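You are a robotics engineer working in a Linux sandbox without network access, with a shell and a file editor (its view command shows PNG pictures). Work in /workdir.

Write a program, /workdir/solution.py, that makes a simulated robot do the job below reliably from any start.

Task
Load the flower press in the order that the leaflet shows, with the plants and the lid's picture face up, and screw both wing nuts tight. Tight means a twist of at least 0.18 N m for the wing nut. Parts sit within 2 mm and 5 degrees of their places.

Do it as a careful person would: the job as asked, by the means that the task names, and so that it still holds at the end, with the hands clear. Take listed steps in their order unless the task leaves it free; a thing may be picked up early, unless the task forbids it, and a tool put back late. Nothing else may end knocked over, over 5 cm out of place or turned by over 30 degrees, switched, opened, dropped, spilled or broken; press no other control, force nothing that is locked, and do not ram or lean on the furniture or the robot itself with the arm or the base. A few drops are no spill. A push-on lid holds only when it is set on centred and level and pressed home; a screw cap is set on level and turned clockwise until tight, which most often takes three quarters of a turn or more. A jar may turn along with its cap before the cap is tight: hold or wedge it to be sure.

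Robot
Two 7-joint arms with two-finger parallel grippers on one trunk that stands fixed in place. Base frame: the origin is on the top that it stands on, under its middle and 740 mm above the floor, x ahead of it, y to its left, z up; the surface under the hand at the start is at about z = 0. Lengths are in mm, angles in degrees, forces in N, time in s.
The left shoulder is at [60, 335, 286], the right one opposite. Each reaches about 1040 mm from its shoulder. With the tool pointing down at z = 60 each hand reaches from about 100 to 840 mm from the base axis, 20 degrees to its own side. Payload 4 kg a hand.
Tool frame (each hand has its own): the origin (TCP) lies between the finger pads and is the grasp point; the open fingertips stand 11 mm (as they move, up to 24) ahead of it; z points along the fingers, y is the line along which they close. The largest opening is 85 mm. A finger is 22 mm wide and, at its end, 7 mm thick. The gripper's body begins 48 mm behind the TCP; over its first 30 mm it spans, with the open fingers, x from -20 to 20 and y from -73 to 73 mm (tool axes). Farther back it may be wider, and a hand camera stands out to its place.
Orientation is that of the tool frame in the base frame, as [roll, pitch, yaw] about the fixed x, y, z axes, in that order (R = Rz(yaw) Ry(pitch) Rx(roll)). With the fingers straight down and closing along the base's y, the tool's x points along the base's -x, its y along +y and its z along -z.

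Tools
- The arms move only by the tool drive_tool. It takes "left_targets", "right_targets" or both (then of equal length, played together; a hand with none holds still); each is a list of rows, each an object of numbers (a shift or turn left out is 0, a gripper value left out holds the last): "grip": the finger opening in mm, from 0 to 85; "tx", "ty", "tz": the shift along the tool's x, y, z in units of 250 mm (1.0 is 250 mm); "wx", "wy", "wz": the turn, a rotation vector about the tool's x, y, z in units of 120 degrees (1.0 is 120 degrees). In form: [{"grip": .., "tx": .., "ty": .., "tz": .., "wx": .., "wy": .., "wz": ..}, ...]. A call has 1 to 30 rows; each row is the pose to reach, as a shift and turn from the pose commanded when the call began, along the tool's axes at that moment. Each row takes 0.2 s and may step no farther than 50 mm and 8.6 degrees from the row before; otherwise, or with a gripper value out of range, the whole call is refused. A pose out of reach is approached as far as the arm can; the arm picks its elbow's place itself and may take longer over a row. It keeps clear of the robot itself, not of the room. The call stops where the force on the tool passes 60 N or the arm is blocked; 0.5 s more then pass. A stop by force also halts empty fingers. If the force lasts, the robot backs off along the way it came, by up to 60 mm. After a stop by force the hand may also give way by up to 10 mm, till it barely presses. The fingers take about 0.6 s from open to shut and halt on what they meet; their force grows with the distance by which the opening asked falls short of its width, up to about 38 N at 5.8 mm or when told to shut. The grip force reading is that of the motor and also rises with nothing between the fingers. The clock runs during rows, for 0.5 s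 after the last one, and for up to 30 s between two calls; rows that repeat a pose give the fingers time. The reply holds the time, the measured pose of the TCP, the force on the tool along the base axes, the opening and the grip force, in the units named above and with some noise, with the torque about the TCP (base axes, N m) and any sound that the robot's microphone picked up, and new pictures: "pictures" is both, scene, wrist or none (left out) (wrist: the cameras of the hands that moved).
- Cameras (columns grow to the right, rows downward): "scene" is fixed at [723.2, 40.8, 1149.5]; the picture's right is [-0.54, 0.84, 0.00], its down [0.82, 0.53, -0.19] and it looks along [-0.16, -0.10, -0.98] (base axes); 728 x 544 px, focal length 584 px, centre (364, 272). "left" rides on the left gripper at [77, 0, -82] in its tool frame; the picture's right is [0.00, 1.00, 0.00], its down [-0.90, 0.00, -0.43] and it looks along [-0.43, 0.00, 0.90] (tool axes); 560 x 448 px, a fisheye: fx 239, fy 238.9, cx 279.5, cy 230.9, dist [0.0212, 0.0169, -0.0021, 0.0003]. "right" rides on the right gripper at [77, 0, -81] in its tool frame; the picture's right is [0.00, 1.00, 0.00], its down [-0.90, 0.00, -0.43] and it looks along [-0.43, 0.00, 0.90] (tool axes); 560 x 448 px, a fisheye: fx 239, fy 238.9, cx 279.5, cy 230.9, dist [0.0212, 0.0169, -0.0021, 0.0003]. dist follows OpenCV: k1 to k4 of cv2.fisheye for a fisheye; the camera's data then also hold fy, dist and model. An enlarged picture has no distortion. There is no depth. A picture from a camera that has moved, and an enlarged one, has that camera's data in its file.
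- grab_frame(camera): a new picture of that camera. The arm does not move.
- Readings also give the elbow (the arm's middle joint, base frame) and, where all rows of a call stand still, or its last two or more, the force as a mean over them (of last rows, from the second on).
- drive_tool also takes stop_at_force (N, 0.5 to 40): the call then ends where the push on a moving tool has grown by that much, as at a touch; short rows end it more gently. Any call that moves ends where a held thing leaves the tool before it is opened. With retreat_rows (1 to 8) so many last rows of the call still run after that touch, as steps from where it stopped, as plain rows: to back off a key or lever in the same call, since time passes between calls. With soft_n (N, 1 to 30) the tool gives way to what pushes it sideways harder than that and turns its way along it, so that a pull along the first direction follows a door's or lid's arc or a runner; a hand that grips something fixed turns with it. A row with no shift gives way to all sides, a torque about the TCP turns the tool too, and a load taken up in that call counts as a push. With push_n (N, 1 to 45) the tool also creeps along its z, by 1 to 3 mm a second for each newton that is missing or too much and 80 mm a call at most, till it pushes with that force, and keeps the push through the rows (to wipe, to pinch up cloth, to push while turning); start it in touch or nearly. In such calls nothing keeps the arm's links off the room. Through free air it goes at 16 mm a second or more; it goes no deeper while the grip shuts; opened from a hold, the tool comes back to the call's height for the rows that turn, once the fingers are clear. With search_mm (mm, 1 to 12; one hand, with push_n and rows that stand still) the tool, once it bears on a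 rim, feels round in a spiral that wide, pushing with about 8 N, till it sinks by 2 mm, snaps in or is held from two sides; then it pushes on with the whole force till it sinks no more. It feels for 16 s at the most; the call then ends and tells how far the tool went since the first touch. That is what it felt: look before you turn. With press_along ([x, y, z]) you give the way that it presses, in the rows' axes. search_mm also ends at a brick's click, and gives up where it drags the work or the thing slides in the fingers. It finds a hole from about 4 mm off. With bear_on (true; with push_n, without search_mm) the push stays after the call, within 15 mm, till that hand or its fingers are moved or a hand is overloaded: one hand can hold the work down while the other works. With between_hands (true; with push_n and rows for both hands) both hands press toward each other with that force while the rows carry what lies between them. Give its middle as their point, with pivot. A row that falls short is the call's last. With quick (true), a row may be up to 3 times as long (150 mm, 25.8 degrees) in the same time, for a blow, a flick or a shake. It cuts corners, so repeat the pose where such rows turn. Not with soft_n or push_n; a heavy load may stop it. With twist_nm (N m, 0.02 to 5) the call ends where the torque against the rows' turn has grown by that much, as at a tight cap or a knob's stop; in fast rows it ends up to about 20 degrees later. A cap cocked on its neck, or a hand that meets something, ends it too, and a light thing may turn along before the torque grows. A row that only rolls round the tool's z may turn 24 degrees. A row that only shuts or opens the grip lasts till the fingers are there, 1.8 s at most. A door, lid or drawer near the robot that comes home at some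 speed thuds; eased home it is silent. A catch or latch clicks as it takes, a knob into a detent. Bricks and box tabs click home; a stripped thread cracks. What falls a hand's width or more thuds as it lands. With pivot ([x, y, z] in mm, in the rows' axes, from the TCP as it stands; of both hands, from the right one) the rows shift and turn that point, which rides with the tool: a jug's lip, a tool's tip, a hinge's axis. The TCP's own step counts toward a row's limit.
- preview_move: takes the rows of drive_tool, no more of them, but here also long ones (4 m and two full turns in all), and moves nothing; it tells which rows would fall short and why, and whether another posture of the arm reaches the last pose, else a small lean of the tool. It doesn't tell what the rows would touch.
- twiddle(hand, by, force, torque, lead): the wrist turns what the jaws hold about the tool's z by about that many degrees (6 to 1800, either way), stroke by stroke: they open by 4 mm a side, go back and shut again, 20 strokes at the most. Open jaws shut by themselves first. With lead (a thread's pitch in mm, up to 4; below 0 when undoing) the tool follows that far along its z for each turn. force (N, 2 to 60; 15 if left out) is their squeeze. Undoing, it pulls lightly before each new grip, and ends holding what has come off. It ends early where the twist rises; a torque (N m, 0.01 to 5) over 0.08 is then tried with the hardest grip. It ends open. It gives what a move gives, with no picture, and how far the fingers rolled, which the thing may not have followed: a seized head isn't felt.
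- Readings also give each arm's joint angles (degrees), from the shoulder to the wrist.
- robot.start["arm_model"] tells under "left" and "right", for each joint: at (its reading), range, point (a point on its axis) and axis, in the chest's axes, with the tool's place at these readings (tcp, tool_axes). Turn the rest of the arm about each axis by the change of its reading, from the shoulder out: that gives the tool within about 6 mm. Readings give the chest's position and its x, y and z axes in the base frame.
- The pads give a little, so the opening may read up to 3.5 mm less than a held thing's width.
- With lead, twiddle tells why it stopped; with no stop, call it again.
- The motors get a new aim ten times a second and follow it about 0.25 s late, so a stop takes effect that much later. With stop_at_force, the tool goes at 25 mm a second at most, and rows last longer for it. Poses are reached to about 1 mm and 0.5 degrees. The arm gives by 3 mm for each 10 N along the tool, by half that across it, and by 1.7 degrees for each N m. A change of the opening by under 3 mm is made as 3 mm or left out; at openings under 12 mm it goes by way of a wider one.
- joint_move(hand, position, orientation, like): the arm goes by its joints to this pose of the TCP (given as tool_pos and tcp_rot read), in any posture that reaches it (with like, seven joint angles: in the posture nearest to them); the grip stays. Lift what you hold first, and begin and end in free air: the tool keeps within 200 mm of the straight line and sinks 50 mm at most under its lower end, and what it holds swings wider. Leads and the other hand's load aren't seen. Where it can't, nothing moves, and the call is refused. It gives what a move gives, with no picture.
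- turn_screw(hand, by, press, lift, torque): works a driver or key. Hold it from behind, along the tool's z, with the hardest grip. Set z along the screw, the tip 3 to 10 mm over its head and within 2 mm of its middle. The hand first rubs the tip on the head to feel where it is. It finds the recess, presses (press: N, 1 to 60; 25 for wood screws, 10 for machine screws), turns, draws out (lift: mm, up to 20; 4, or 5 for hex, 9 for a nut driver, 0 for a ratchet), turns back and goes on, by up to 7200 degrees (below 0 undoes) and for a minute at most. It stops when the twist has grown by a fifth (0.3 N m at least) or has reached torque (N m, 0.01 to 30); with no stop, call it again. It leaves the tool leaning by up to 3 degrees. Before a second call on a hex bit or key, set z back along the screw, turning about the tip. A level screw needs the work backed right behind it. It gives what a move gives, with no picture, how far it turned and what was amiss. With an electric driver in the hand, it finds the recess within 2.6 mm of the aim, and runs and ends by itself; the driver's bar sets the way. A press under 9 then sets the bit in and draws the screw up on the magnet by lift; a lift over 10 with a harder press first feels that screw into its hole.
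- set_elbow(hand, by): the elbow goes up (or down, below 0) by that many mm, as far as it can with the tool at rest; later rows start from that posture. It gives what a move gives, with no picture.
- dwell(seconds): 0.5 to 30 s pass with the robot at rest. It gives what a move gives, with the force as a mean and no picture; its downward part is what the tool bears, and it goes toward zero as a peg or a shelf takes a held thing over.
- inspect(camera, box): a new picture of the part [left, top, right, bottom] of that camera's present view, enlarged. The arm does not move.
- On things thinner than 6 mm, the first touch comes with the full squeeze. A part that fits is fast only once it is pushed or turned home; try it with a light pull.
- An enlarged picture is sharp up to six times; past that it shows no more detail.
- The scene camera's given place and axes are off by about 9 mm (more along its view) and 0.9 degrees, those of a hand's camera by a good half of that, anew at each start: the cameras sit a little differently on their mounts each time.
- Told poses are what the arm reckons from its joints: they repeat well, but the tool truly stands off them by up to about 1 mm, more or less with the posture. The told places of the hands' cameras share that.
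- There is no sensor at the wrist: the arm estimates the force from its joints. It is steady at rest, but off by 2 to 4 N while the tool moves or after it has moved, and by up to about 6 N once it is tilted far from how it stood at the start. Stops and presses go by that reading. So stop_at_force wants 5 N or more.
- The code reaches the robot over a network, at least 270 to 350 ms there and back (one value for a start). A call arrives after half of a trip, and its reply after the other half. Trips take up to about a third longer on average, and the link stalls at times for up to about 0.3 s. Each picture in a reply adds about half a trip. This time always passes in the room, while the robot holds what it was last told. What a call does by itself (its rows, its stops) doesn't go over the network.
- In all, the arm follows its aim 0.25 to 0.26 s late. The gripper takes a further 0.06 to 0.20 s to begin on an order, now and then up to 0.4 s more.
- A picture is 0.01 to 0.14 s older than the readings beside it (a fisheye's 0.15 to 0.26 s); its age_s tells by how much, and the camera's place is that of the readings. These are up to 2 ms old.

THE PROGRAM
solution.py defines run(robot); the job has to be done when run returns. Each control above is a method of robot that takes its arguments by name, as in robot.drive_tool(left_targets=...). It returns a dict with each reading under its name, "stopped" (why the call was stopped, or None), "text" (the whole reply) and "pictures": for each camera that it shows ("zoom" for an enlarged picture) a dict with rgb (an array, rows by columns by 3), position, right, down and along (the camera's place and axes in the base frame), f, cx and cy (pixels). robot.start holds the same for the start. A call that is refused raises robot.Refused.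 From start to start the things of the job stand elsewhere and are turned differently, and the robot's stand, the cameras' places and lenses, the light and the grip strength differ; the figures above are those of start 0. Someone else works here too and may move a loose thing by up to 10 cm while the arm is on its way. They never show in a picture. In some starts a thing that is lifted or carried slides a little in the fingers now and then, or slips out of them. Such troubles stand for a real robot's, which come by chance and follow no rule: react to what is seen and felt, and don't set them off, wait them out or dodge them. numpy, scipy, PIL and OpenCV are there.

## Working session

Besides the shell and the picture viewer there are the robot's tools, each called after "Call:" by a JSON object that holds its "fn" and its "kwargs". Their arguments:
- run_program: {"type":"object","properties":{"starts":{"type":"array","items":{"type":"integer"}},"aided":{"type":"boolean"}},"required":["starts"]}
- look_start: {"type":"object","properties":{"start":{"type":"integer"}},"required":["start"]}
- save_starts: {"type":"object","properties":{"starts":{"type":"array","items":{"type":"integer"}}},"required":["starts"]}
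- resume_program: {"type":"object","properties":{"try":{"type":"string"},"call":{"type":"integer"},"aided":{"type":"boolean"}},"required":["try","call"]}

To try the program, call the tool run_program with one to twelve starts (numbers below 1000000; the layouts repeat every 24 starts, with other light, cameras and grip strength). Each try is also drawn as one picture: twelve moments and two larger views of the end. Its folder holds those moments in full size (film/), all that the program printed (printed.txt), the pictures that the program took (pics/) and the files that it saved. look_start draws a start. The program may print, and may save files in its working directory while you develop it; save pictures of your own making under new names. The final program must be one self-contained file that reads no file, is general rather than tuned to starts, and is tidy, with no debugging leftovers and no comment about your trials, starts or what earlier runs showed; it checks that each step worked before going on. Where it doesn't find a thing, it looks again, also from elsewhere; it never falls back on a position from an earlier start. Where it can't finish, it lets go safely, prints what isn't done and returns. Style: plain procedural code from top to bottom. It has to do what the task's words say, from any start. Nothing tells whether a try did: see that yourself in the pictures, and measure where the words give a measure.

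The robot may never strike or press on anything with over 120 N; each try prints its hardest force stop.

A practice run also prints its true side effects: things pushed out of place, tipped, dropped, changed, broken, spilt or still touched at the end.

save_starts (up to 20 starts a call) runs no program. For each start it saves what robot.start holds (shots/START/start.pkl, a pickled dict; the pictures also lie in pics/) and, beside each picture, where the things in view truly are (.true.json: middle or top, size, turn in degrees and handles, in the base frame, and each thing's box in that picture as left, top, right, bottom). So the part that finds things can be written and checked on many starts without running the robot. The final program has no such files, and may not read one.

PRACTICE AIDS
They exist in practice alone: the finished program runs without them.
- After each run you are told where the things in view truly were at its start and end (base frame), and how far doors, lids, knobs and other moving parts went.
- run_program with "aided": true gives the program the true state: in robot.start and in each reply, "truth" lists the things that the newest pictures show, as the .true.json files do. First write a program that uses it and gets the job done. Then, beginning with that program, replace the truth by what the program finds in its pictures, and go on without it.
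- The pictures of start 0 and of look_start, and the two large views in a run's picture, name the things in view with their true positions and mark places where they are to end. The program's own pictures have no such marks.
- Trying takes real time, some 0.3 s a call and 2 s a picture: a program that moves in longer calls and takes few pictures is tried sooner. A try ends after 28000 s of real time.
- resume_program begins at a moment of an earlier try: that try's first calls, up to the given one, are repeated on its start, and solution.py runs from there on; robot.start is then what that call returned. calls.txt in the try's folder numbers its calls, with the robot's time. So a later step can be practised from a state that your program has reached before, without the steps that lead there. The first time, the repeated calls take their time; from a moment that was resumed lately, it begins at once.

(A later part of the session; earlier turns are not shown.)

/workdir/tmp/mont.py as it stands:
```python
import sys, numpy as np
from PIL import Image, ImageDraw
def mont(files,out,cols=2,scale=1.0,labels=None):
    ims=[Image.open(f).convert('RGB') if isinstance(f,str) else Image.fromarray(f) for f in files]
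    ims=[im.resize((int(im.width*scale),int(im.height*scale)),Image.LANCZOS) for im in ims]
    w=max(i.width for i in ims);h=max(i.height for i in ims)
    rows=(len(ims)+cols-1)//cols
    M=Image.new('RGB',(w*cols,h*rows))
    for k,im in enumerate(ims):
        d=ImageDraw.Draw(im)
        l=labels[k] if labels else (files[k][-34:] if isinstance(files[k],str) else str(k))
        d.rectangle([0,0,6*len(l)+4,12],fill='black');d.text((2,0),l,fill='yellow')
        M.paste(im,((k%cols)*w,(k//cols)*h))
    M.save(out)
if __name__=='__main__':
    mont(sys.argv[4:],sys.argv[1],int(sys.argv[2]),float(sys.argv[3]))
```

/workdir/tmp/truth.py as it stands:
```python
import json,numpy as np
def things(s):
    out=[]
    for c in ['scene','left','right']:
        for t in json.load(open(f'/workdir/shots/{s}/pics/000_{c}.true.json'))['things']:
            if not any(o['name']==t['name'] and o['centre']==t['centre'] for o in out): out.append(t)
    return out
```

```bash
cd /workdir && cat parts/72_small* parts/76_washer*
```

```text
# ---------------------------------------------------------------- finding washers and nuts
# Their frames have the origin in the middle of the foot and z along the hole; a nut's x runs along its wings.

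def part_model(kind):
    """A washer or nut as convex solids (outward normals with distances) and points along its sharp edges."""
    radius, height = (HUB_R, HUB_H) if kind == "nut" else (WASHER_R, WASHER_H)
    solids = [(np.vstack([ring(np.zeros(3), 1.0, 16)[0], Z, -Z]), np.r_[np.full(16, radius), height, 0])]
    lines = [ring(z * Z, r, int(4.8 * r)) for z in (0, height) for r in (radius, 4.1)]
    if kind == "nut":
        corners = np.array([[x, WING_Y, z] for x, z in WING])
        runs = np.roll(corners, -1, axis=0) - corners
        normals = unit(np.cross(Y, runs))
        distances = np.r_[(normals * corners).sum(axis=1), WING_Y, WING_Y]
        solids += [(np.vstack([normals * [side, 1, 1], Y, -Y]), distances) for side in (1, -1)]
        for corner, run in zip(corners, runs):
            count = int(np.linalg.norm(run) / 1.3) + 1
            points = corner + (np.arange(count)[:, None] + 0.5) / count * run
            for mirror in ((1, 1, 1), (1, -1, 1), (-1, 1, 1), (-1, -1, 1)):
                lines.append((points * mirror, np.tile(unit(run) * mirror, (count, 1))))
    return {"solids": solids, "radius": radius, "height": height,
            "points": np.vstack([line[0] for line in lines]), "tangents": np.vstack([line[1] for line in lines])}


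def part_edges(kind, view, pose):
    """The points and tangents of the edges that a view shows of a part, in the part's frame."""
    model, eye = state["models"][kind], local(pose, camera_pose(view)[0])
    flanks = np.array([side * model["radius"] * unit(np.cross(Z, eye)) + z * Z
                       for side in (1, -1) for z in np.arange(1, model["height"], 1.2)])
    points = np.vstack([model["points"], flanks])
    tangents = np.vstack([model["tangents"], np.tile(Z, (len(flanks), 1))])
    visible = np.ones(len(points), bool)
    for normals, distances in model["solids"]:
        room, rate = distances - 0.1 - points @ normals.T, (eye - points) @ normals.T
        reach = room / np.where(np.abs(rate) < 1e-9, 1e-9, rate)
        visible &= np.where(rate < 0, reach, 0).max(axis=1, initial=0) >= np.where(rate >= 0, reach, 1).min(axis=1)
    return points[visible], tangents[visible]


def middle_of(kind, pose):
    return place(pose, MIDDLE[kind] * Z)


def shrunk(view, point, scale):
    """An enlarged picture brought to about that many pixels for each mm at a point."""
    factor = min(1.0, scale * np.linalg.norm(point - camera_pose(view)[0]) / view["f"][0])
    size = np.round(np.array(view["rgb"].shape[1::-1]) * factor).astype(int)
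    factor = size / view["rgb"].shape[1::-1]
    rgb = cv2.resize(view["rgb"], size.tolist(), interpolation=cv2.INTER_AREA)
    return dict(view, rgb=rgb, f=view["f"] * factor, c=(view["c"] + 0.5) * factor - 0.5)


def attitudes(kind, upright):
    """The ways in which a part may stand and, unless it is known to be upright, lie or lean."""
    if kind == "washer":
        return [np.eye(3)] + [turn(yaw * Z) @ turn(tilt * X) for yaw in range(0, 360, 30) for tilt in (15, 30, 45)]
    lying = [turn(yaw * Z) @ turn(tilt * X) @ turn(roll * Z) for yaw in range(0, 360, 12)
             for tilt in (55, 75, 92, 112, 130) for roll in (-18, 0, 18)]
    return [turn(yaw * Z) for yaw in range(0, 180, 6)] + ([] if upright else lying)


def guess_parts(kind, views, centre, reach, rises, upright):
    """Slide a part over the pictures in every attitude. Gives scores and poses, the best first."""
    views = [shrunk(view, centre, 2.0) for view in views]
    maps = [np.array([cv2.GaussianBlur(cv2.dilate(layer, np.ones((2, 2))), (0, 0), 0.7) for layer in edge_maps(view, 0.7)])
            for view in views]
    steps = np.arange(-reach, reach + 0.1, 0.6)
    places = centre + np.stack(np.meshgrid(steps, steps, rises), axis=-1).reshape(-1, len(rises), 3)
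    shifts = [(project(view, places) - project(view, centre)).astype(np.float32) for view in views]
    found = []
    for axes in attitudes(kind, upright):
        pose, total = (centre - MIDDLE[kind] * axes[:, 2], axes), 0
        for view, layers, shift in zip(views, maps, shifts):
            points, tangents = part_edges(kind, view, pose)
            span = int(np.abs(shift).max()) + 1
            total = total + sample(shift_scores(view, layers, place(pose, points), tangents @ axes.T, span), shift + span)
        best = np.unravel_index(np.argmax(total), total.shape)
        found.append((total[best] / len(views), (pose[0] + places[best] - centre, axes)))
    return sorted(found, key=lambda item: -item[0])


def part_match(kind, view, pose):
    """How clearly a picture shows edges where a part in that pose has them (0 to 1)."""
    view = shrunk(view, pose[0], 4.0)
    points, tangents = part_edges(kind, view, pose)
    shown = ~behind_gripper(view, place(pose, points))
    if shown.sum() < 15:
        return 0.0
    return float(shift_scores(view, edge_maps(view, 0.8), place(pose, points[shown]), tangents[shown] @ pose[1].T, 1).max())


def fit_part(kind, views, pose, reaches=(1.8, 1.2, 0.8, 0.5), spread=(5, 5, 5, 20, 20, 20), frame=np.eye(3)):
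    """Fit a part's edges to pictures; spread bounds its shift and turn in a frame. Gives its pose and its match."""
    middle = (middle_of(kind, pose), pose[1])
    scales = [view["f"][0] / np.linalg.norm(middle[0] - camera_pose(view)[0]) for view in views]
    step = np.zeros(6 + 2 * len(views))

    def pose_at(x):
        return compose(nudge(middle, np.r_[frame @ x[:3], frame @ x[3:6]]), (-MIDDLE[kind] * Z, np.eye(3)))

    def slipped(x):
        """Each picture may be off by a little, as the arm is."""
        return [dict(view, c=view["c"] + scale * slip) for view, scale, slip in zip(views, scales, x[6:].reshape(-1, 2))]

    def residuals(x):
        errors = [misfit(dict(edges, view=view), pose_at(x), 0.0) / edges["scale"] for edges, view in zip(found, slipped(x))]
        return np.r_[np.arcsinh(np.concatenate(errors) / 0.2), x[:6] / spread, (x[:6] / spread) ** 2, x[6:] / VIEW_SLIP]

    for reach in reaches:
        found, pose = [], pose_at(step)
        for view in slipped(step):
            points, tangents = part_edges(kind, view, pose)
            pixels, across, scale, _, good = find_edges(view, place(pose, points), tangents @ pose[1].T, reach, 1.0)
            found.append({"points": points[good], "pixels": pixels[good], "across": across[good], "scale": scale[good]})
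        if sum(len(edges["points"]) for edges in found) < 15:
            return pose, 0.0
        step = least_squares(residuals, step, loss="soft_l1", x_scale=np.r_[1, 1, 1, 5, 5, 5, np.ones(len(step) - 6)],
                             max_nfev=12).x
    pose = pose_at(step)
    match = float(np.mean([part_match(kind, view, pose) for view in slipped(step)]))
    middle = middle_of(kind, pose)
    rates = np.vstack([(project(view, middle + frame.T) - project(view, middle)).T / scale for view, scale in zip(views, scales)])
    shift = np.linalg.solve(rates.T @ rates + np.diag((0.1 / np.array(spread[:3])) ** 2), rates.T @ step[6:])
    return (pose[0] + frame @ shift, pose[1]), match


def part_in(kind, views, centre, reach, rises, upright=False):
    """The pose of the part that enlarged pictures of one place show, and how well it matches."""
    fits, tried = [], []
    for _, pose in guess_parts(kind, views, centre, reach, rises, upright):
        if len(fits) < 5 and all(pose_gap(pose, other)[0] > 4 or pose_gap(pose, other)[1] > 20 for other in tried):
            tried.append(pose)
            fits.append(fit_part(kind, views, pose))
    pose = max(fits, key=lambda fit: fit[1])[0]
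    if len(views) > 1:
        axes = turn(heading(pose[1][:, 0]) * Z) if lean(pose[1][:, 2]) < 12 else pose[1]
        fits += [fit_part(kind, views, (pose[0] + rise * Z, axes), (1.2, 0.8, 0.5)) for rise in (-1.2, 0, 1.2)]
    return max(fits, key=lambda fit: fit[1])


def clutter(view, centre, size):
    """Places where a picture shows edges of all directions, as a small part has them; the clearest first."""
    rgb, seen, points = plane_view(view, (at_height(centre, 12), np.eye(3)), size, 1.0)
    seen = cv2.erode((seen & ~behind_gripper(view, points)).astype(np.uint8), np.ones((21, 21)))
    maps = edge_maps({"rgb": 60 * np.log(rgb + 25)}, 0.8)
    strength = [cv2.GaussianBlur(np.maximum(layer - 0.15, 0), (0, 0), 7) for layer in maps]
    score = np.sort(strength, axis=0)[:4].mean(axis=0) * seen
    rows, columns = np.nonzero((score > 0.02) & (score == cv2.dilate(score, np.ones((21, 21)))))
    return points[rows, columns][np.argsort(-score[rows, columns])]


def over_lid(point, margin=0.0):
    x, y, _ = local(state["press"], point)
    return abs(x) < PLATE[0] / 2 + margin and abs(y) < PLATE[1] / 2 + margin


def measure_part(hand, kind, centre):
    """Look at a part closely from four sides. Gives its pose and the pictures, or None."""
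    axes = facing(hand, 90)
    z = 105 if over_lid(centre, 130) else 78
    for _ in range(2):
        views = []
        for x, y in ((0, 0), (15, 65), (15, -65), (70, 0)):
            travel(hand, camera_over(hand, centre + axes @ [x, y, 0], axes, z), z, grip=85)
            views.append(zoom(hand, centre, 36))
        pose, match = part_in(kind, views, centre, 9, np.arange(-10.5, 10.6, 1.5))
        keep("part", views, pose, kind)
        say("part", kind, middle_of(kind, pose), lean(pose[1][:, 2]), 90 - lean(pose[1][:, 0]), match)
        if match > 0.4:
            return pose, views
        pose, match = part_in(kind, views[:1], centre, 16, [0.0])
        if match < 0.36:
            break
        centre = middle_of(kind, pose)
    return None


def spot_part(hand, kind, x, y):
    """Look down from a height and try the likely places round there. Gives what measure_part gives."""
    travel(hand, (np.array([max(x + 40, 400), y, 165.0]), facing(hand, 165)), 130, grip=85)
    view = look(hand)
    keep("spot", view)
    eye, places, on_lid = camera_pose(view)[0], [], []
    for point in clutter(view, np.array([x, y, 0]), (300, 380)):
        high = eye + (point - eye) * (eye[2] - LID_TOP - 5) / (eye[2] - point[2])
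        if over_lid(high):
            on_lid.append(high)
        elif point[0] > 335 or abs(point[1]) > 290:
            places.append(point)
    likely = []
    for point in places[:5] + on_lid[:6] + places[5:8]:
        if all(flat_gap(point, bolt_tip(end)) > 20 for end in state["fitted"][kind]):
            close = zoom(hand, point, 36)
            pose, match = part_in(kind, [close], point, 12, [0.0])
            keep("try", close, pose, kind)
            say("  try", kind, point, match)
            if match > 0.36:
                likely.append((match, at_height(middle_of(kind, pose), point[2])))
            if match > 0.5:
                break
    for _, centre in sorted(likely, key=lambda item: -item[0])[:3]:
        found = measure_part(hand, kind, centre)
        if found is not None:
            return found
    return None


def find_part(hand, kind, near):
    """A loose washer or nut: first where it was last seen, then over the hand's side of the table."""
    park(OTHER[hand])
    stations = [(x, y * SIDE[hand]) for x, y in ((520, 400), (380, 420), (630, 400), (540, 200), (400, 170),
                                                 (500, 0), (620, 0), (500, 540), (500, -150))]
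    for x, y in ([] if near is None else [near[:2]]) + stations:
        found = spot_part(hand, kind, x, y)
        if found is not None:
            return found
    return None

# ---------------------------------------------------------------- putting washers and nuts on the bolts

def end_for(hand):
    """The end of the press that lies on a hand's side."""
    return int(SIDE[hand] * np.sign(state["press"][1][1, 0]))


def check_part(hand, kind, pose):
    """See a part again from just over it, its height being known. Gives its pose, or None if it has gone."""
    view = zoom(hand, middle_of(kind, pose), 26)
    seen, match = fit_part(kind, [view], pose, (2.0, 1.2, 0.8, 0.5), (3, 3, 0.1, 1, 1, 5))
    keep("check", view, seen, kind)
    say("check", kind, seen[0] - pose[0], match)
    return seen if match > 0.33 else None


def held_part(hand, kind, held):
    """Where a part sits in the fingers now, in the tool's frame, or None if it can't be made out."""
    tool = state["pose"][hand]
    view = zoom(hand, middle_of(kind, compose(tool, held)), 26)
    hinge = middle_of(kind, held)
    reaches = (1.6, 1.0, 0.6, 0.4)
    best, most = fit_part(kind, [view], compose(tool, held), reaches, (1, 1, 0.1, 0.5, 0.5, 8), tool[1])
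    say("  firm", most)
    for count, (x, z, pitch) in enumerate(product((0, -3, 3), (0, 3), (0, -14, 14))):
        if count == 1 and most > 0.5:
            break
        guess = compose((hinge + [x, 0, z], turn(pitch * Y)), (held[0] - hinge, held[1]))
        pose, match = fit_part(kind, [view], compose(tool, guess), reaches, (3, 1, 1.5, 4, 15, 8), tool[1])
        if match > most + 0.03:
            best, most = pose, match
    keep("inhand", view, best, kind)
    now = compose(invert(tool), best)
    say("inhand", kind, now[0], now[0] - held[0], turn_of(now[1] @ held[1].T), most)
    return now if most > 0.33 else None


def take_part(hand, kind, pose, grasp, opening, width, touch=False):
    """Reach a grasp that was planned for a part's pose and lift the part. Gives its pose in the tool, or None."""
    travel(hand, backed_off(grasp, 45), 105 if over_lid(pose[0], 130) else 78, grip=opening)
    move(hand, backed_off(grasp, 24), step=15)
    seen = check_part(hand, kind, pose)
    if seen is not None:
        grasp = (grasp[0] + at_height(middle_of(kind, seen) - middle_of(kind, pose), 0), grasp[1])
        settle(hand, backed_off(grasp, 16), 0.6, 3)
        arrived = reach_down(hand, 16, touch)
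        held = compose(invert(state["pose"][hand]), seen)
        say("reached", arrived, local(grasp, state["pose"][hand][0]))
        if arrived and abs(set_grip(hand, 0) - width) < 3.2:
            state["taken from"] = state["aim"][hand]
            move(hand, raised(state["aim"][hand], 14), step=5)
            return held[0] - middle_of(kind, held) * Y, held[1]
        set_grip(hand, opening)
    move(hand, backed_off(state["aim"][hand], 50), step=15)
    return None


def from_above(hand, pose, tips, width, yaws):
    """A grasp down a part's axis with the fingertips that far over its foot, at the handiest of the yaws."""
    upright = turn(unit(np.cross(Z, pose[1][:, 2])) * lean(pose[1][:, 2])) if lean(pose[1][:, 2]) > 6 else np.eye(3)
    axes = upright @ down(min(yaws, key=lambda yaw: abs(yaw_of(hand, down(yaw)) - 45)))
    return pose[0] + (tips + tip_reach(width)) * upright[:, 2], axes


def over_bolt(hand, held, yaw, rise):
    """The tool pose that puts a held part upright over the bolt on the hand's side."""
    axis = -held[1][:, 2]
    axes = facing(hand, yaw) @ turn(unit(np.cross(axis, Z)) * lean(axis))
    return state["tip"] + rise * Z - axes @ held[0], axes


def line_up(hand, kind, held, width, yaw):
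    """Bring a held part to just over its bolt, by sight of both. Gives its pose in the tool, or None."""
    for attempt in range(4):
        state["tip"] = bolt_tip(end_for(hand))
        travel(hand, over_bolt(hand, held, yaw, 24), 100, step=25)
        held = held_part(hand, kind, held) if holds(hand, width, 2.5) else None
        if held is None:
            return None
        tip = find_bolt(hand, state["tip"])
        if tip is not None:
            state["tip"] = tip
            move(hand, over_bolt(hand, held, yaw, 8), step=10)
            settle(hand, over_bolt(hand, held, yaw, 3), 0.45)
            return held if holds(hand, width, 2.5) else None
        if state["holding"]:
            return None
        search_press(hand, facing(hand, 90), attempt)
    return None


def washer_seated(hand):
    """The height of the washer on the hand's bolt over its place, or None if there is none."""
    tip = find_bolt(hand, bolt_tip(end_for(hand)))
    if tip is None:
        return None
    view = zoom(hand, at_height(tip, LID_TOP + 4), 26)
    fits = [fit_part("washer", [view], (at_height(tip, LID_TOP + rise), np.eye(3)), spread=(0.3, 0.3, 2, 8, 8, 1))
            for rise in (0, 2.5, 5, 7.5)]
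    pose, match = max(fits, key=lambda fit: fit[1])
    keep("washer on", view, pose, "washer")
    say("washer on", pose[0] - at_height(tip, LID_TOP), lean(pose[1][:, 2]), match)
    return pose[0][2] - LID_TOP if match > 0.38 and flat_gap(pose[0], tip) < 2 else None


def thread_washer(hand, held):
    """Lower a held washer over its bolt and let it go on the lid."""
    width = state["width"][hand]
    for _ in range(4):
        held = line_up(hand, "washer", held, width, 90)
        if held is None:
            return False
        lowest = min(place(state["pose"][hand], fingertip_corners(width))[:, 2].min(), place(state["pose"][hand], held[0])[2])
        move(hand, raised(state["aim"][hand], LID_TOP + 1.0 - lowest), step=2, stop_at_force=6)
        now = held_part(hand, "washer", held) if holds(hand, width, 2.5) else None
        foot = place(state["pose"][hand], (now or held)[0])
        say("washer foot", foot - state["tip"])
        if foot[2] < BOLT_TOP - 3.5:
            let_go(hand, 32, 30)
            return True
        held = now or held
        move(hand, raised(state["aim"][hand], 25), step=8)
    return False


def add_washer(hand):
    """Put a washer on the bolt on a hand's side, trying again after a miss or a slip."""
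    near = None
    for attempt in range(7):
        found = find_part(hand, "washer", near)
        if found is None:
            return False
        pose = found[0]
        near = pose[0]
        if flat_gap(pose[0], bolt_tip(end_for(hand))) > 4:
            on_post = abs(pose[0][2] - BLOCK_TOP) < 3
            yaw = -SIDE[hand] * (90, 90, 0, 45, 135)[attempt % 5]
            grasp = from_above(hand, pose, -2.5 if on_post else 0.3, 2 * WASHER_R, [yaw])
            held = take_part(hand, "washer", pose, grasp, 29, 2 * WASHER_R, not on_post)
            if held is None:
                continue
            if not thread_washer(hand, held) and holds(hand, 2 * WASHER_R, 3.2):
                put_back(hand, 29)
            near = state["pose"][hand][0]
        if flat_gap(near, bolt_tip(end_for(hand))) < 30:
            travel(hand, (at_height(bolt_tip(end_for(hand)), 105), facing(hand, 90)), 105, grip=45)
            if washer_seated(hand) is not None:
                return True
    return False
```

```bash
cd /workdir && cat parts/78_nut* parts/80_screw* parts/90_run*; cat tmp/shim.py; cat mk.sh sm.sh lg.sh
```

```text
# ---------------------------------------------------------------- standing a nut up

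def ground_round(pose, views):
    """Heights on a 1 mm grid round a lying nut: the mat where any picture shows it, else the board or the press."""
    centre, mat = at_height(middle_of("nut", pose), 0), False
    for view in views:
        rgb, seen, points = plane_view(view, (centre, np.eye(3)), (100, 100), 1.0)
        mat = mat | (cv2.medianBlur(is_mat(rgb).astype(np.uint8), 3) > 0) & seen
    disc = cv2.getStructuringElement(cv2.MORPH_ELLIPSE, (17, 17))
    heights = BOARD_TOP * cv2.morphologyEx((~mat).astype(np.uint8), cv2.MORPH_OPEN, disc)
    x, y, _ = np.moveaxis(local(state["press"], points), -1, 0)
    heights[(np.abs(x) < BASE[0] / 2 + 1) & (np.abs(y) < BASE[1] / 2 + 1)] = LID_TOP
    lowest = place(pose, state["models"]["nut"]["points"])[:, 2].min()
    floor = min((0, BOARD_TOP, BLOCK_TOP, LID_TOP), key=lambda level: abs(level - lowest))
    return centre, np.maximum(heights, floor)


def wing_grasps(hand, pose, ground):
    """Ways to take a lying nut by its wing tips, the camera on the wings' side; the best first, each with its hold."""
    tip = tip_reach(WING_SPAN)
    heights = cv2.dilate(ground[1], np.ones((3, 3)))
    soles = np.array([[x, side * y, tip] for x in np.linspace(-11.5, 11.5, 7) for side in (1, -1) for y in (18, 21, 24.5, 28)])
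    rims = np.array([[[side * x, y, z] for x, z in np.linspace(WING[2], WING[3], 5) for y in (-WING_Y, WING_Y)]
                     for side in (1, -1)])
    contact, along, across = place(pose, WING[3][1] * Z), pose[1][:, 2], pose[1][:, 0]
    depths, options = np.arange(-14, 7.1, 0.5), []
    for share in (0, 0.5, 1):
        closing = unit(across * [1, 1, share])
        under = unit(closing * closing[2] - Z)
        ahead = np.cross(closing, under) * np.sign(np.cross(closing, under) @ along)
        for pitch in (0, 8, 16, 24):
            axes = np.column_stack([ahead, np.cross(under, ahead), under]) @ turn(-pitch * Y)
            for offset in (0, 2, -2, 4, -4, 6, 8, 10, 12, 14):
                places = contact + (np.outer(depths - tip, Z) - offset * X) @ axes.T
                points = places[:, None] + soles @ axes.T
                cells = np.clip(np.round(points[..., :2] - ground[0][:2]).astype(int) + 50, 0, 100)
                clear = np.cumprod((points[..., 2] > heights[cells[..., 0], cells[..., 1]] + 0.2).all(axis=1))
                grasp = (places[max(clear.sum() - 1, 0)], axes)
                x, _, z = np.moveaxis(local(grasp, place(pose, rims)), -1, 0)
                hold = np.minimum(np.minimum(11 - np.abs(x), tip - z), 4 - 0.35 * (WING[3][1] - rims[..., 2])).max(axis=1).min()
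                swing = np.degrees(np.arccos(-axes[:, 2] @ along))
                below = -local(pose, place(grasp, fingertip_corners(WING_SPAN)))[:, 2].min()
                skew = np.degrees(np.arccos(min(closing @ across, 1)))
                cost = -hold + 0.05 * max(swing - 75, 0) + 0.3 * max(below + 1.5, 0) + 0.03 * skew + 0.02 * abs(offset)
                if wrist_span(hand, grasp) > 260:
                    options.append((cost, grasp, hold, clear.sum() < len(depths)))
    return [option[1:] for option in sorted(options, key=lambda option: option[0])]


def drag_nut(hand, pose, ground):
    """Draw a lying nut clear of what stands beside it, with the shut fingertips on its hub."""
    hub, back = place(pose, 3 * Z), -unit(at_height(pose[1][:, 2], 0))
    high = np.argwhere(ground[1] > ground[1].min()) - 50
    high = high[np.linalg.norm(high, axis=1) < 28]
    away = back if len(high) == 0 else -unit(at_height(high.mean(axis=0), 0))
    axes = down(min((heading(back), heading(-back)), key=lambda yaw: abs(yaw_of(hand, down(yaw)) - 45)))
    touch = (hub + (HUB_R + tip_reach(0)) * Z, axes)
    travel(hand, raised(touch, 40), 105, grip=0)
    move(hand, raised(touch, 8), step=15)
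    move(hand, raised(touch, -4), step=1.5, stop_at_force=5)
    start = raised(state["aim"][hand], -1.8)
    move(hand, start, (start[0] + 20 * away, axes), step=2.5)
    move(hand, raised(state["aim"][hand], 50), step=10)


def sight_bolt(hand, z):
    """Find the bolt on the hand's side afresh, from straight over it."""
    axes = facing(hand, 90)
    for attempt in range(4):
        travel(hand, camera_over(hand, bolt_tip(end_for(hand)), axes, z), z, step=25)
        tip = find_bolt(hand, bolt_tip(end_for(hand)))
        if tip is not None:
            return tip
        search_press(hand, axes, attempt)
    return None


def stand_nut(hand, held):
    """Set a nut that is held by its wing tips on the lid: upright, or on its side if the arm can't swing so far."""
    width, inward = state["width"][hand], -SIDE[hand] * Y
    move(hand, raised(state["aim"][hand], 40), step=15)
    tip = sight_bolt(hand, 112)
    held = held_part(hand, "nut", held) if tip is not None and holds(hand, width, 3) else None
    if held is None:
        return None
    axes = facing(hand, 90)
    axis = axes @ held[1][:, 2]
    axes = turn(unit(np.cross(axis, Z)) * lean(axis)) @ axes
    axes = turn((heading(inward) - heading(axes[:, 2])) * Z) @ axes
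    swing = lean(-axes[:, 2])
    axes = turn(np.cross(Z, inward) * (max(swing - 86, 0) if swing < 102 else 90)) @ axes
    solid = np.vstack([place(held, state["models"]["nut"]["points"]), fingertip_corners(width)]) @ axes.T
    goal = (at_height(tip + 32 * inward - axes @ place(held, 4 * Z), LID_TOP - solid[:, 2].min()), axes)
    say("stand", swing, goal[0], (axes @ held[0])[2] - solid[:, 2].min())
    if not move(hand, (at_height(goal[0], 112), axes), raised(goal, 6), step=12) or not holds(hand, width, 3):
        return None
    move(hand, raised(goal, -4), step=1.5, stop_at_force=5)
    centre = middle_of("nut", compose(state["pose"][hand], held))
    say("stood", state["pose"][hand][0] - goal[0])
    set_grip(hand, 46)
    high = raised(state["aim"][hand], 50)
    move(hand, raised(state["aim"][hand], 10), high, (high[0], facing(hand, 90)), step=15)
    return centre


def upright_nut(hand, near):
    """The pose of a nut that stands upright, after standing it up if it lay; or None."""
    found, misses = None, 0
    for _ in range(12):
        found = found or find_part(hand, "nut", near)
        if found is None:
            return None
        pose, views = found
        if lean(pose[1][:, 2]) < 30:
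            return pose
        near, ground = middle_of("nut", pose), ground_round(pose, views)
        grasps = wing_grasps(hand, pose, ground)
        keep("ground", ground, pose, grasps[:1])
        if not grasps or grasps[0][1] < 1.6 or misses == 2:
            say("drag", grasps and grasps[0][1])
            drag_nut(hand, pose, ground)
            misses = 0
        else:
            grasp, hold, touch = grasps[0]
            say("wings", hold, touch, lean(-grasp[1][:, 2]), yaw_of(hand, grasp[1]), local(grasp, place(pose, WING[3][1] * Z)))
            held = take_part(hand, "nut", pose, grasp, 41, WING_SPAN - 1, touch)
            misses = misses + 1 if held is None else 0
            if held is not None:
                near = stand_nut(hand, held)
            if near is None:
                if state["width"][hand] > 5:
                    put_back(hand, 44)
                near = at_height(state["pose"][hand][0], 12)
        found = measure_part(hand, "nut", near)
    return None


# ---------------------------------------------------------------- screwing a nut on

def hold_press(hand):
    """Take the lid across its width at the hand's own end, leaning away from the other end."""
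    park(OTHER[hand])
    for attempt in range(4):
        press, end = state["press"], end_for(hand)
        axes = down(heading(-end * press[1][:, 0]))
        travel(hand, (at_height(place(press, end * 70 * X), 125), axes), 110, grip=72)
        view = look(hand)
        seen = press_in(view, press[0], 120)
        keep("holdview", view)
        if seen is None:
            search_press(hand, axes, attempt)
            continue
        state["press"] = seen
        if flat_gap(seen[0], press[0]) > 15:
            continue
        axes = down(heading(-end * seen[1][:, 0])) @ turn(33 * Y)
        grasp = backed_off((at_height(place(seen, end * 72 * X), LID_TOP - 9), axes), tip_reach(PLATE[1]))
        move(hand, (at_height(grasp[0], 125), axes), raised(grasp, 25), step=20)
        if move(hand, grasp, step=5, stop_at_force=8):
            set_grip(hand, 0)
            if holds(hand, PLATE[1], 2.5):
                state["holding"] = hand
                return True
        let_go(hand, 72, 70)
    return False


def release_press():
    hand, state["holding"] = state["holding"], None
    if hand is not None:
        let_go(hand, 72, 70)


def start_nut(hand, held):
    """Set a held nut on its bolt and give it a first turn under a light push."""
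    held = line_up(hand, "nut", held, state["width"][hand], 5 - 135 * SIDE[hand])
    if held is None:
        return False
    move(hand, raised(state["aim"][hand], -8), step=1, stop_at_force=5)
    say("touch", place(state["pose"][hand], held[0]) - state["tip"])
    tip, (position, axes) = state["tip"], state["aim"][hand]
    spins = [turn(-angle * Z) for angle in np.arange(7.5, 271, 7.5)]
    move(hand, *[(tip + spin @ (position - tip), spin @ axes) for spin in spins], push_n=5, twist_nm=STOP_TWIST)
    say("started", place(state["pose"][hand], held[0]) - state["tip"])
    set_grip(hand, WINGS_CLEAR)
    state["aim"][hand] = state["pose"][hand]
    return True


def stroke_axes(hand, angle):
    """The tool's axes when it has come that far in a clockwise stroke of half a turn."""
    return facing(hand, 28 + SIDE[hand] * (angle - 90))


def stroke_angle(hand, axes):
    """Where in a stroke the fingers lie flat against wings that run along the x of these axes."""
    return wrap(heading(stroke_axes(hand, 70)[:, 0]) - heading(axes[:, 0]), 180) + 70


def roll_rows(angle, step=12.5):
    return [{"wz": float(part / 120)} for part in np.linspace(0, angle, int(abs(angle) / step) + 2)[1:]]


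def play(hand, rows, **options):
    """Run rows that only roll and shift along the tool's z. Tells whether they ran to their end."""
    stopped = note(state["robot"].drive_tool(**{hand + "_targets": rows}, **options))["stopped"]
    goal = compose(state["aim"][hand], (250 * rows[-1].get("tz", 0) * Z, turn(120 * rows[-1].get("wz", 0) * Z)))
    state["aim"][hand] = state["pose"][hand] if stopped else goal
    return not stopped


def nut_on_bolt(hand):
    """See the nut on the hand's bolt from two sides. Gives its pose, or None."""
    tip = bolt_tip(end_for(hand))
    travel(hand, (at_height(tip, 107), stroke_axes(hand, 180)), 107, grip=WINGS_CLEAR)
    views = [zoom(hand, tip + 4 * Z, 30)]
    play(hand, roll_rows(-180))
    views.append(zoom(hand, tip + 4 * Z, 30))
    pose, match = part_in("nut", views, tip + 4 * Z, 8, np.arange(-4.5, 4.6, 1.5), upright=True)
    keep("on", views, pose, "nut")
    say("on bolt", pose[0] - tip, heading(pose[1][:, 0]), lean(pose[1][:, 2]), match)
    return pose if match > 0.4 and pose[0][2] < BOLT_TOP else None


def lasting_twist(hand):
    """Turn a little farther and let go. Gives the twist that the nut held against the resting hand, in N m."""
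    rows = roll_rows(6, 2.5)
    play(hand, rows + rows[-1:] * 2)
    loaded = state["moment"][hand][2]
    set_grip(hand, WINGS_CLEAR)
    return loaded - state["moment"][hand][2]


def run_down(hand, pose):
    """Turn a nut by its wings, stroke by stroke, till it stops the hand. Gives the twist that it holds."""
    angle, height = stroke_angle(hand, pose[1]), pose[0][2]
    play(hand, roll_rows(angle))
    settle(hand, (at_height(pose[0], height + 12 + tip_reach(0)), stroke_axes(hand, angle)), 0.7, 2)
    for _ in range(17):
        play(hand, [{"grip": 0.0}, {"tz": 1.5 / 250}])
        if state["width"][hand] < 1.5:
            break
        if play(hand, roll_rows(180 - angle, 12.5 if height > NUT_SEAT + 2.5 else 7.5), twist_nm=STOP_TWIST):
            sink, back, angle = min(PITCH * (180 - angle) / 360, max(height - NUT_SEAT, 0)), -180, 0
            height -= sink
        else:
            torque = lasting_twist(hand)
            say("stopped", height, torque, state["width"][hand])
            if torque > TIGHT:
                return torque
            angle, sink = stroke_angle(hand, state["pose"][hand][1]), 0
            back = wrap(heading(state["aim"][hand][1][:, 0]) - heading(stroke_axes(hand, angle)[:, 0]) + 90) - 90
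        rows = [{"grip": WINGS_CLEAR}] + roll_rows(back)
        play(hand, rows + [dict(rows[-1], tz=(sink - 1.5) / 250)])
    set_grip(hand, WINGS_CLEAR)
    return 0.0


def tighten(hand):
    """Run the nut down its bolt till it is tight, and see that it sits on the washer."""
    torque = 0.0
    for _ in range(4):
        pose = nut_on_bolt(hand)
        if pose is None:
            return False
        if torque > TIGHT and pose[0][2] < NUT_SEAT + 2.3:
            return True
        torque = run_down(hand, pose)
    return False


def add_nut(hand):
    """Screw a nut tight on the bolt on a hand's side, trying again after a miss or a slip."""
    near = None
    for _ in range(7):
        pose, held = upright_nut(hand, near), None
        if pose is None:
            return False
        near, yaw = middle_of("nut", pose), heading(pose[1][:, 0])
        if pose[0][2] < NUT_SEAT - 1.3 or flat_gap(pose[0], bolt_tip(end_for(hand))) > 25:
            held = take_part(hand, "nut", pose, from_above(hand, pose, 2.2, 2 * HUB_R, (yaw, yaw + 180)), 22, 2 * HUB_R)
            if held is None:
                continue
        tight = hold_press(OTHER[hand]) and (held is None or start_nut(hand, held)) and tighten(hand)
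        release_press()
        if tight:
            return True
        park(OTHER[hand])
        if holds(hand, 2 * HUB_R, 3.2):
            put_back(hand, 22)
        near = state["pose"][hand][0]
    return False


def check_nut(hand):
    """Try a nut again that was tightened before the other one."""
    tight = hold_press(OTHER[hand]) and tighten(hand)
    release_press()
    return tight


# ---------------------------------------------------------------- the job

def begin(robot):
    state.clear()
    state.update(robot=robot, pose={}, width={}, moment={}, joints={}, lens={}, seat={}, plates=[], stack=[],
                 busy="right", mount={name: np.zeros(6) for name in (*HANDS, "scene")})
    state.update(models={kind: part_model(kind) for kind in MIDDLE}, fitted={kind: [] for kind in MIDDLE}, holding=None)
    note(robot.start)
    state["aim"] = dict(state["pose"])
    for hand in HANDS:
        state["lens"][hand] = make_view(robot.start["pictures"][hand], hand)
        state["seat"][hand] = compose(invert(state["pose"][hand]), state["lens"][hand]["told"])


def do_job():
    """Go through the leaflet's steps. Gives what isn't done, or None."""
    if not all(calibrate(hand) for hand in HANDS):
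        return "the base of the press wasn't found; nothing is loaded"
    survey_plates("right", 470, -290)
    for count, kind in enumerate(ORDER):
        if not add_plate(kind):
            return "not loaded: " + ", ".join(ORDER[count:]) + ", the washers and the nuts"
        state["stack"].append(kind)
    return fasten()


def fasten():
    for kind, add in (("washer", add_washer), ("nut", add_nut)):
        for hand in HANDS:
            if not add(hand):
                return f"the {hand} {kind} and the steps after it"
            state["fitted"][kind].append(end_for(hand))
            say("DONE", kind, hand)
    return None if check_nut(HANDS[0]) else "the last check of the first nut"


def clear_hands():
    """Set down what is still held and take both hands away."""
    release_press()
    for hand in HANDS:
        park(hand)


def run(robot):
    begin(robot)
    left = do_job()
    clear_hands()
    say("END", left)
    print("The press is loaded and both wing nuts are tight." if left is None else "Not done: " + left + ".")

# ---- dev shim
import pickle, traceback
np.set_printoptions(suppress=True, linewidth=200, precision=2)
_LOG = []
_KEEP = []
def say(*a):
    a = [round(float(x), 2) if isinstance(x, (float, np.floating)) else x for x in a]
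    _LOG.append('[%d %.0fs] ' % (_N[0], _N[1]) + ' '.join(str(x) for x in a))
_N = [0, 0.0]
def keep(tag, *things):
    def small(t):
        if isinstance(t, dict) and 'rgb' in t:
            return dict(t, rgb=cv2.imencode('.png', t['rgb'].astype(np.uint8))[1])
        if isinstance(t, list): return [small(u) for u in t]
        return t
    _KEEP.append((tag, _N[0], {h: m.copy() for h, m in state['mount'].items()}, [small(t) for t in things]))
class _Spy:
    def __init__(s, r): s._r = r; s.start = r.start; s.Refused = r.Refused
    def __getattr__(s, name):
        f = getattr(s._r, name)
        def g(**kw):
            r = f(**kw); _N[0] += 1
            if 'time_s' in r: _N[1] = r['time_s']
            if 'truth' in r: state['truth'] = r['truth']
            if 'left_tool_pos' in r:
                hs = [h for h in HANDS if h + '_targets' in kw or kw.get('hand') == h] or HANDS
                extra = {k: v for k, v in kw.items() if not k.endswith('_targets')}
                for h in hs:
                    _LOG.append('   #%d %s %s %s %s F%s M%s w%s/%s J%s %s %s' % (_N[0], name[:5], h[0], r[h + '_tool_pos'], r[h + '_tcp_rot'], r[h + '_force'], r[h + '_moment'], r[h + '_gripper_width'], r[h + '_finger_force'], [int(round(a)) for a in r[h + '_joint angles']], extra or '', r['stopped'] or ''))
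                odd = [l for l in r['text'].split('\n') if not l.startswith(('left_', 'right_', 'chest', 'time_s', 'left joints allow', 'right joints allow'))]
                if odd: _LOG.append('   TEXT ' + ' | '.join(odd))
            return r
        return g
_run = run
def run(robot):
    try:
        _run(_Spy(robot))
    except Exception:
        _LOG.append(traceback.format_exc()); print(traceback.format_exc()[-600:])
    open('log.txt', 'w').write('\n'.join(_LOG) + '\n')
    pickle.dump((state.get('seat'), _KEEP), open('keep.pkl', 'wb'))
#!/bin/bash
# mk.sh [experiment.py]: dev build
cd /workdir; cat parts/*.py $1 tmp/shim.py > solution.py; python3 -m pyflakes solution.py 2>/dev/null | head; python3 -c "import ast;ast.parse(open('solution.py').read())"
#!/bin/bash
# sm.sh NNN [regex]: say-lines only
./lg.sh $1 400 | grep -v '^#' | grep -E "${2:-.}" | sed 's/  */ /g; s/\[ /[/g; s/ \]/]/g' | cut -c1-${3:-130}
#!/bin/bash
cat /workdir/runs/$1/log.txt | sed 's/, /,/g; s/^   //; s/ drive//; s/stopped in row \([0-9]*\) ([a-z]* hand)/STOP\1/; s/the force on the tool changed by as much as was asked; the commanded pose.*/force/' | grep -v '^TEXT STOP' | cut -c1-${2:-220}
```

```bash
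cd /workdir && ./sm.sh 023_start12 'DONE|END|part|wings|drag|stand|stood|touch|started|on bolt|stopped|reached|inhand|press\?|check' 150 | awk '/DONE nut left/{f=1} f' | head -90
```

```text
[507 860s] DONE nut left
[520 882s] part nut [425.45 -498.5 5.28] 113.81 0.16 0.69
[520 882s] wings 3.51 True 0.16 78.46 [4. -0. 21.4]
[523 892s] check nut [0.07 -0.28 0.1] 0.75
[526 897s] reached True [-0.28 -0.75 1.6]
[532 906s] inhand nut [-10.96 0.11 14.32] [-0.77 0.05 1.01] [0.85 -0.63 2.06] 0.66
[532 906s] stand 115.2 [471.72 -93.95 76.06] 8.45
[534 913s] stood [0.78 0.35 -0.96]
[544 924s] part nut [472.87 -84.9 55.37] 114.67 0.62 0.71
[544 924s] wings 3.51 True 0.62 89.9 [0. -0. 21.9]
[547 935s] check nut [-0.03 -0.03 -0.03] 0.73
[551 941s] reached True [-0.34 0.51 2.69]
[557 948s] inhand nut [-15.36 -0.5 14.85] [-1.3 -0.52 2.19] [0.02 0.17 4.33] 0.61
[557 948s] stand 114.46 [471.51 -89.82 76.55] 6.67
[559 955s] stood [-0.11 0.62 -1.35]
[569 967s] part nut [471.87 -85.58 55.35] 114.68 0.46 0.71
[569 967s] wings 3.51 True 0.46 90.1 [0. -0. 21.4]
[572 977s] check nut [0.07 0.03 -0.04] 0.71
[575 982s] reached True [0.38 -0.14 2.47]
[581 989s] inhand nut [-14.24 -0.1 12.36] [0.61 -0.09 0.06] [0.23 -0.13 3.2] 0.58
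[581 989s] stand 114.99 [471.56 -89.93 76.39] 9.18
[583 996s] stood [0.54 -0.17 -1.09]
[593 1008s] part nut [472.39 -86.23 55.13] 114.73 0.61 0.71
[593 1008s] wings 3.51 True 0.61 90.02 [0. 0. 21.9]
[596 1017s] check nut [-0.06 0.04 -0.04] 0.74
[601 1025s] reached True [0.83 0.19 2.54]
[607 1032s] inhand nut [-16.23 -0.26 15.13] [-0.94 -0.26 2.41] [-0.91 0.83 2.46] 0.6
[607 1032s] stand 114.08 [471.63 -88.96 76.8] 6.37
[609 1039s] stood [0.47 -0.04 -1.7]
[619 1051s] part nut [472.35 -86.31 55.56] 115.68 0.79 0.71
[619 1051s] wings 3.51 True 0.79 89.62 [-0. 0. 21.9]
[622 1061s] check nut [0.13 0.39 -0.13] 0.74
[624 1065s] reached True [0.17 0.57 2.86]
[630 1072s] inhand nut [-17.01 0.17 14.81] [-2.47 0.16 2.54] [0.51 2.64 1.29] 0.59
[630 1072s] stand 112.53 [471.66 -87.58 76.57] 6.37
[632 1079s] stood [0.64 -0.32 -1.77]
[642 1090s] part nut [473.31 -85.26 55.6] 114.81 0.7 0.71
[642 1090s] wings 3.79 True 0.0 88.16 [0. 0. 20.9]
[645 1100s] check nut [0.26 0.21 -0.01] 0.72
[648 1106s] reached True [0.82 0.18 2.2]
[654 1112s] inhand nut [-16.39 0.29 14.76] [-1.21 0.22 2.67] [-0.76 0.19 2.43] 0.61
[654 1112s] stand 114.77 [471.46 -88.76 76.62] 6.37
[656 1120s] stood [1.14 -0.04 -1.62]
[666 1132s] part nut [470.91 -88.88 55.96] 90.2 -14.68 0.66
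[666 1132s] wings 2.92 True 0.0 89.49 [0. 0. 17.9]
[669 1141s] check nut [0.16 0.08 0.07] 0.64
[671 1146s] reached True [0.5 0.58 2.64]
[677 1152s] inhand nut [-17.69 0.06 17.32] [-1.27 0.07 2.21] [1.16 -0.16 3.13] 0.57
[677 1152s] stand 91.24 [471.21 -110.11 69.41] 0.58
[679 1160s] stood [0.19 -0.59 -1.91]
[689 1174s] part nut [472.5 -95.55 58.84] 0.31 0.28 0.61
[693 1187s] check nut [-0.34 -0.05 0.] 0.47
[695 1191s] reached True [-0.19 0.02 0.28]
[701 1202s] press? [482.63 -32.31 50.26] 0.77 0.35
[706 1214s] inhand nut [-0.71 1.01 26.77] [-0.69 0.98 0.31] [-0.11 3.87 -0.04] 0.6
[732 1260s] part nut [473.05 -96.11 58.98] 0.15 0.05 0.61
[736 1274s] check nut [-1.5 0.16 0.02] 0.62
[738 1277s] reached True [0.03 0.96 -0.27]
[744 1289s] press? [482.41 -29.87 50.52] 0.67 0.47
[749 1300s] inhand nut [0.12 0.54 27.53] [0.18 0.48 0.53] [0.04 2.71 -0.] 0.6
[755 1309s] touch [0.27 0.16 -0.4]
[758 1318s] started [1.83 -1.14 -5.6]
[763 1327s] on bolt [-0.09 6.95 -7.13] 86.69 5.25 0.18
[777 1349s] part nut [592.52 -138.99 5.48] 113.96 -0.37 0.7
[777 1349s] wings 3.51 True 0.37 -135.96 [0. 0. 21.4]
[782 1366s] check nut [-0.15 2.2 0.14] 0.7
[784 1370s] reached True [0.31 -0.06 1.78]
[793 1387s] press? [479.63 -45.53 49.64] 0.17 0.83
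[793 1387s] press? [468.23 -135.21 50.78] 0.52 0.79
[797 1394s] press? [477.85 -43.71 50.] 0.0 1.04
[801 1401s] press? [479.23 -44.19 50.64] 0.85 0.24
[801 1401s] press? [469.1 -141.12 50.38] 0.44 0.8
[801 1401s] press? [470.68 -90.57 51.48] 0.54 0.49
[804 1404s] inhand nut [-13.25 0.8 13.07] [1.55 0.76 0.07] [-0. 0.05 -1.02] 0.6
[804 1404s] stand 114.87 [468.73 -91.31 76.07] 8.63
[806 1411s] stood [0.87 0.41 -1.37]
[816 1423s] part nut [470.06 -85.64 55.32] 115.1 0.42 0.71
[816 1423s] wings 3.51 True 0.42 88.89 [0. 0. 21.9]
[819 1433s] check nut [0.21 0.07 -0.07] 0.73
[822 1438s] reached True [0.03 0.58 3.19]
[828 1445s] inhand nut [-14.39 -0.06 12.11] [0.08 -0.11 0.1] [0.24 0.2 3.74] 0.59
[828 1445s] stand 114.84 [468.68 -89.63 76.42] 9.39
[830 1453s] stood [0.12 0.33 -1.22]
[840 1464s] part nut [469.38 -85.48 54.99] 114.9 0.52 0.7
[840 1464s] wings 3.51 True 0.52 90.3 [-0. -0. 21.9]
[843 1474s] check nut [-0.16 -0.12 -0.06] 0.74
[847 1480s] reached True [0.02 0.89 2.88]
[853 1487s] inhand nut [-13.5 -0.97 12.47] [0.93 -0.97 0.06] [0.28 -0.14 6.25] 0.59
[853 1487s] stand 114.78 [469.1 -90.63 76.88] 9.89
[855 1494s] stood [0.1 0.13 -1.28]
```

```bash
cd /workdir && ls runs/023_start12 runs/023_start12/film; cat tmp/t4.py tmp/show.py tmp/dev.py
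```

```text
runs/023_start12:
calls.txt
film
film.png
keep.pkl
log.txt
pics
printed.txt
solution.py

runs/023_start12/film:
00_0s.png
01_84s.png
02_139s.png
03_275s.png
04_426s.png
05_743s.png
06_924s.png
07_1271s.png
08_1563s.png
09_2139s.png
10_2500s.png
11_2881s.png
from dev import *
ims=[];lab=[]
for run in sys.argv[1].split(','):
    K=load(run)
    for i,k in enumerate(K):
        if k[0] not in sys.argv[2].split(','): continue
        vs,p,kind=use(k)
        for v in (vs if isinstance(vs,list) else [vs])[:int(sys.argv[5]) if len(sys.argv)>5 else 1]:
            ims.append(dots(v,place(p,part_edges(kind,v,p)[0]))); lab.append(f'{run[:3]} {k[0]} #{k[1]}')
mont(ims,'tmp/m.png',int(sys.argv[3]),float(sys.argv[4]),lab)
from dev import *
K=load(sys.argv[1]); ims=[];lab=[]
sel=sys.argv[4].split(',') if len(sys.argv)>4 else None
for i,k in enumerate(K):
    if sel and k[0] not in sel and str(i) not in sel: continue
    for a in use(k):
        for v in (a if isinstance(a,list) else [a]):
            if isinstance(v,dict) and 'rgb' in v: ims.append(u8(v)); lab.append(f'{i} {k[0]} #{k[1]}')
mont(ims,'tmp/m.png',int(sys.argv[2]),float(sys.argv[3]),lab)
import glob,sys,json,pickle,os
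sys.path.insert(0,'/workdir/tmp')
from mont import mont
from truth import things
from PIL import Image
import numpy as np
np.set_printoptions(suppress=True,linewidth=200,precision=2)
src=''.join(open(f).read() for f in sorted(glob.glob('/workdir/parts/*.py')))
open('/workdir/tmp/_all.py','w').write(src)
exec(compile(src,'/workdir/tmp/_all.py','exec'))
state['mount']={h:np.zeros(6) for h in ('left','right','scene')}
state['models']={k:part_model(k) for k in MIDDLE}
def loadpic(path,hand):
    d=json.load(open(path[:-4]+'.json')); d['rgb']=np.array(Image.open(path).convert('RGB'))
    return make_view(d,hand)
def dots(v,P,img=None,col=(255,0,0),r=.9):
    img=v['rgb'].astype(np.uint8).copy() if img is None else img
    for u in project(v,np.atleast_2d(P)):
        if np.all(np.abs(u)<2000): cv2.circle(img,(int(round(u[0]*16)),int(round(u[1]*16))),int(16*r),col,-1,cv2.LINE_AA,4)
    return img
def say(*a): print(*[round(float(x),2) if isinstance(x,(float,np.floating)) else x for x in a])
def keep(*a): pass
def load(run):
    d='/workdir/runs/'+run
    seat,K=pickle.load(open(d+'/keep.pkl','rb')); state['seat']=seat
    return K
def big(t):
    if isinstance(t,dict) and 'rgb' in t: return dict(t,rgb=cv2.imdecode(t['rgb'],1).astype(np.float32))
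    if isinstance(t,list): return [big(u) for u in t]
    return t
def use(k):
    state['mount']=k[2]; return [big(t) for t in k[3]]
def u8(v): return np.clip(v['rgb'] if isinstance(v,dict) else v,0,255).astype(np.uint8)
```

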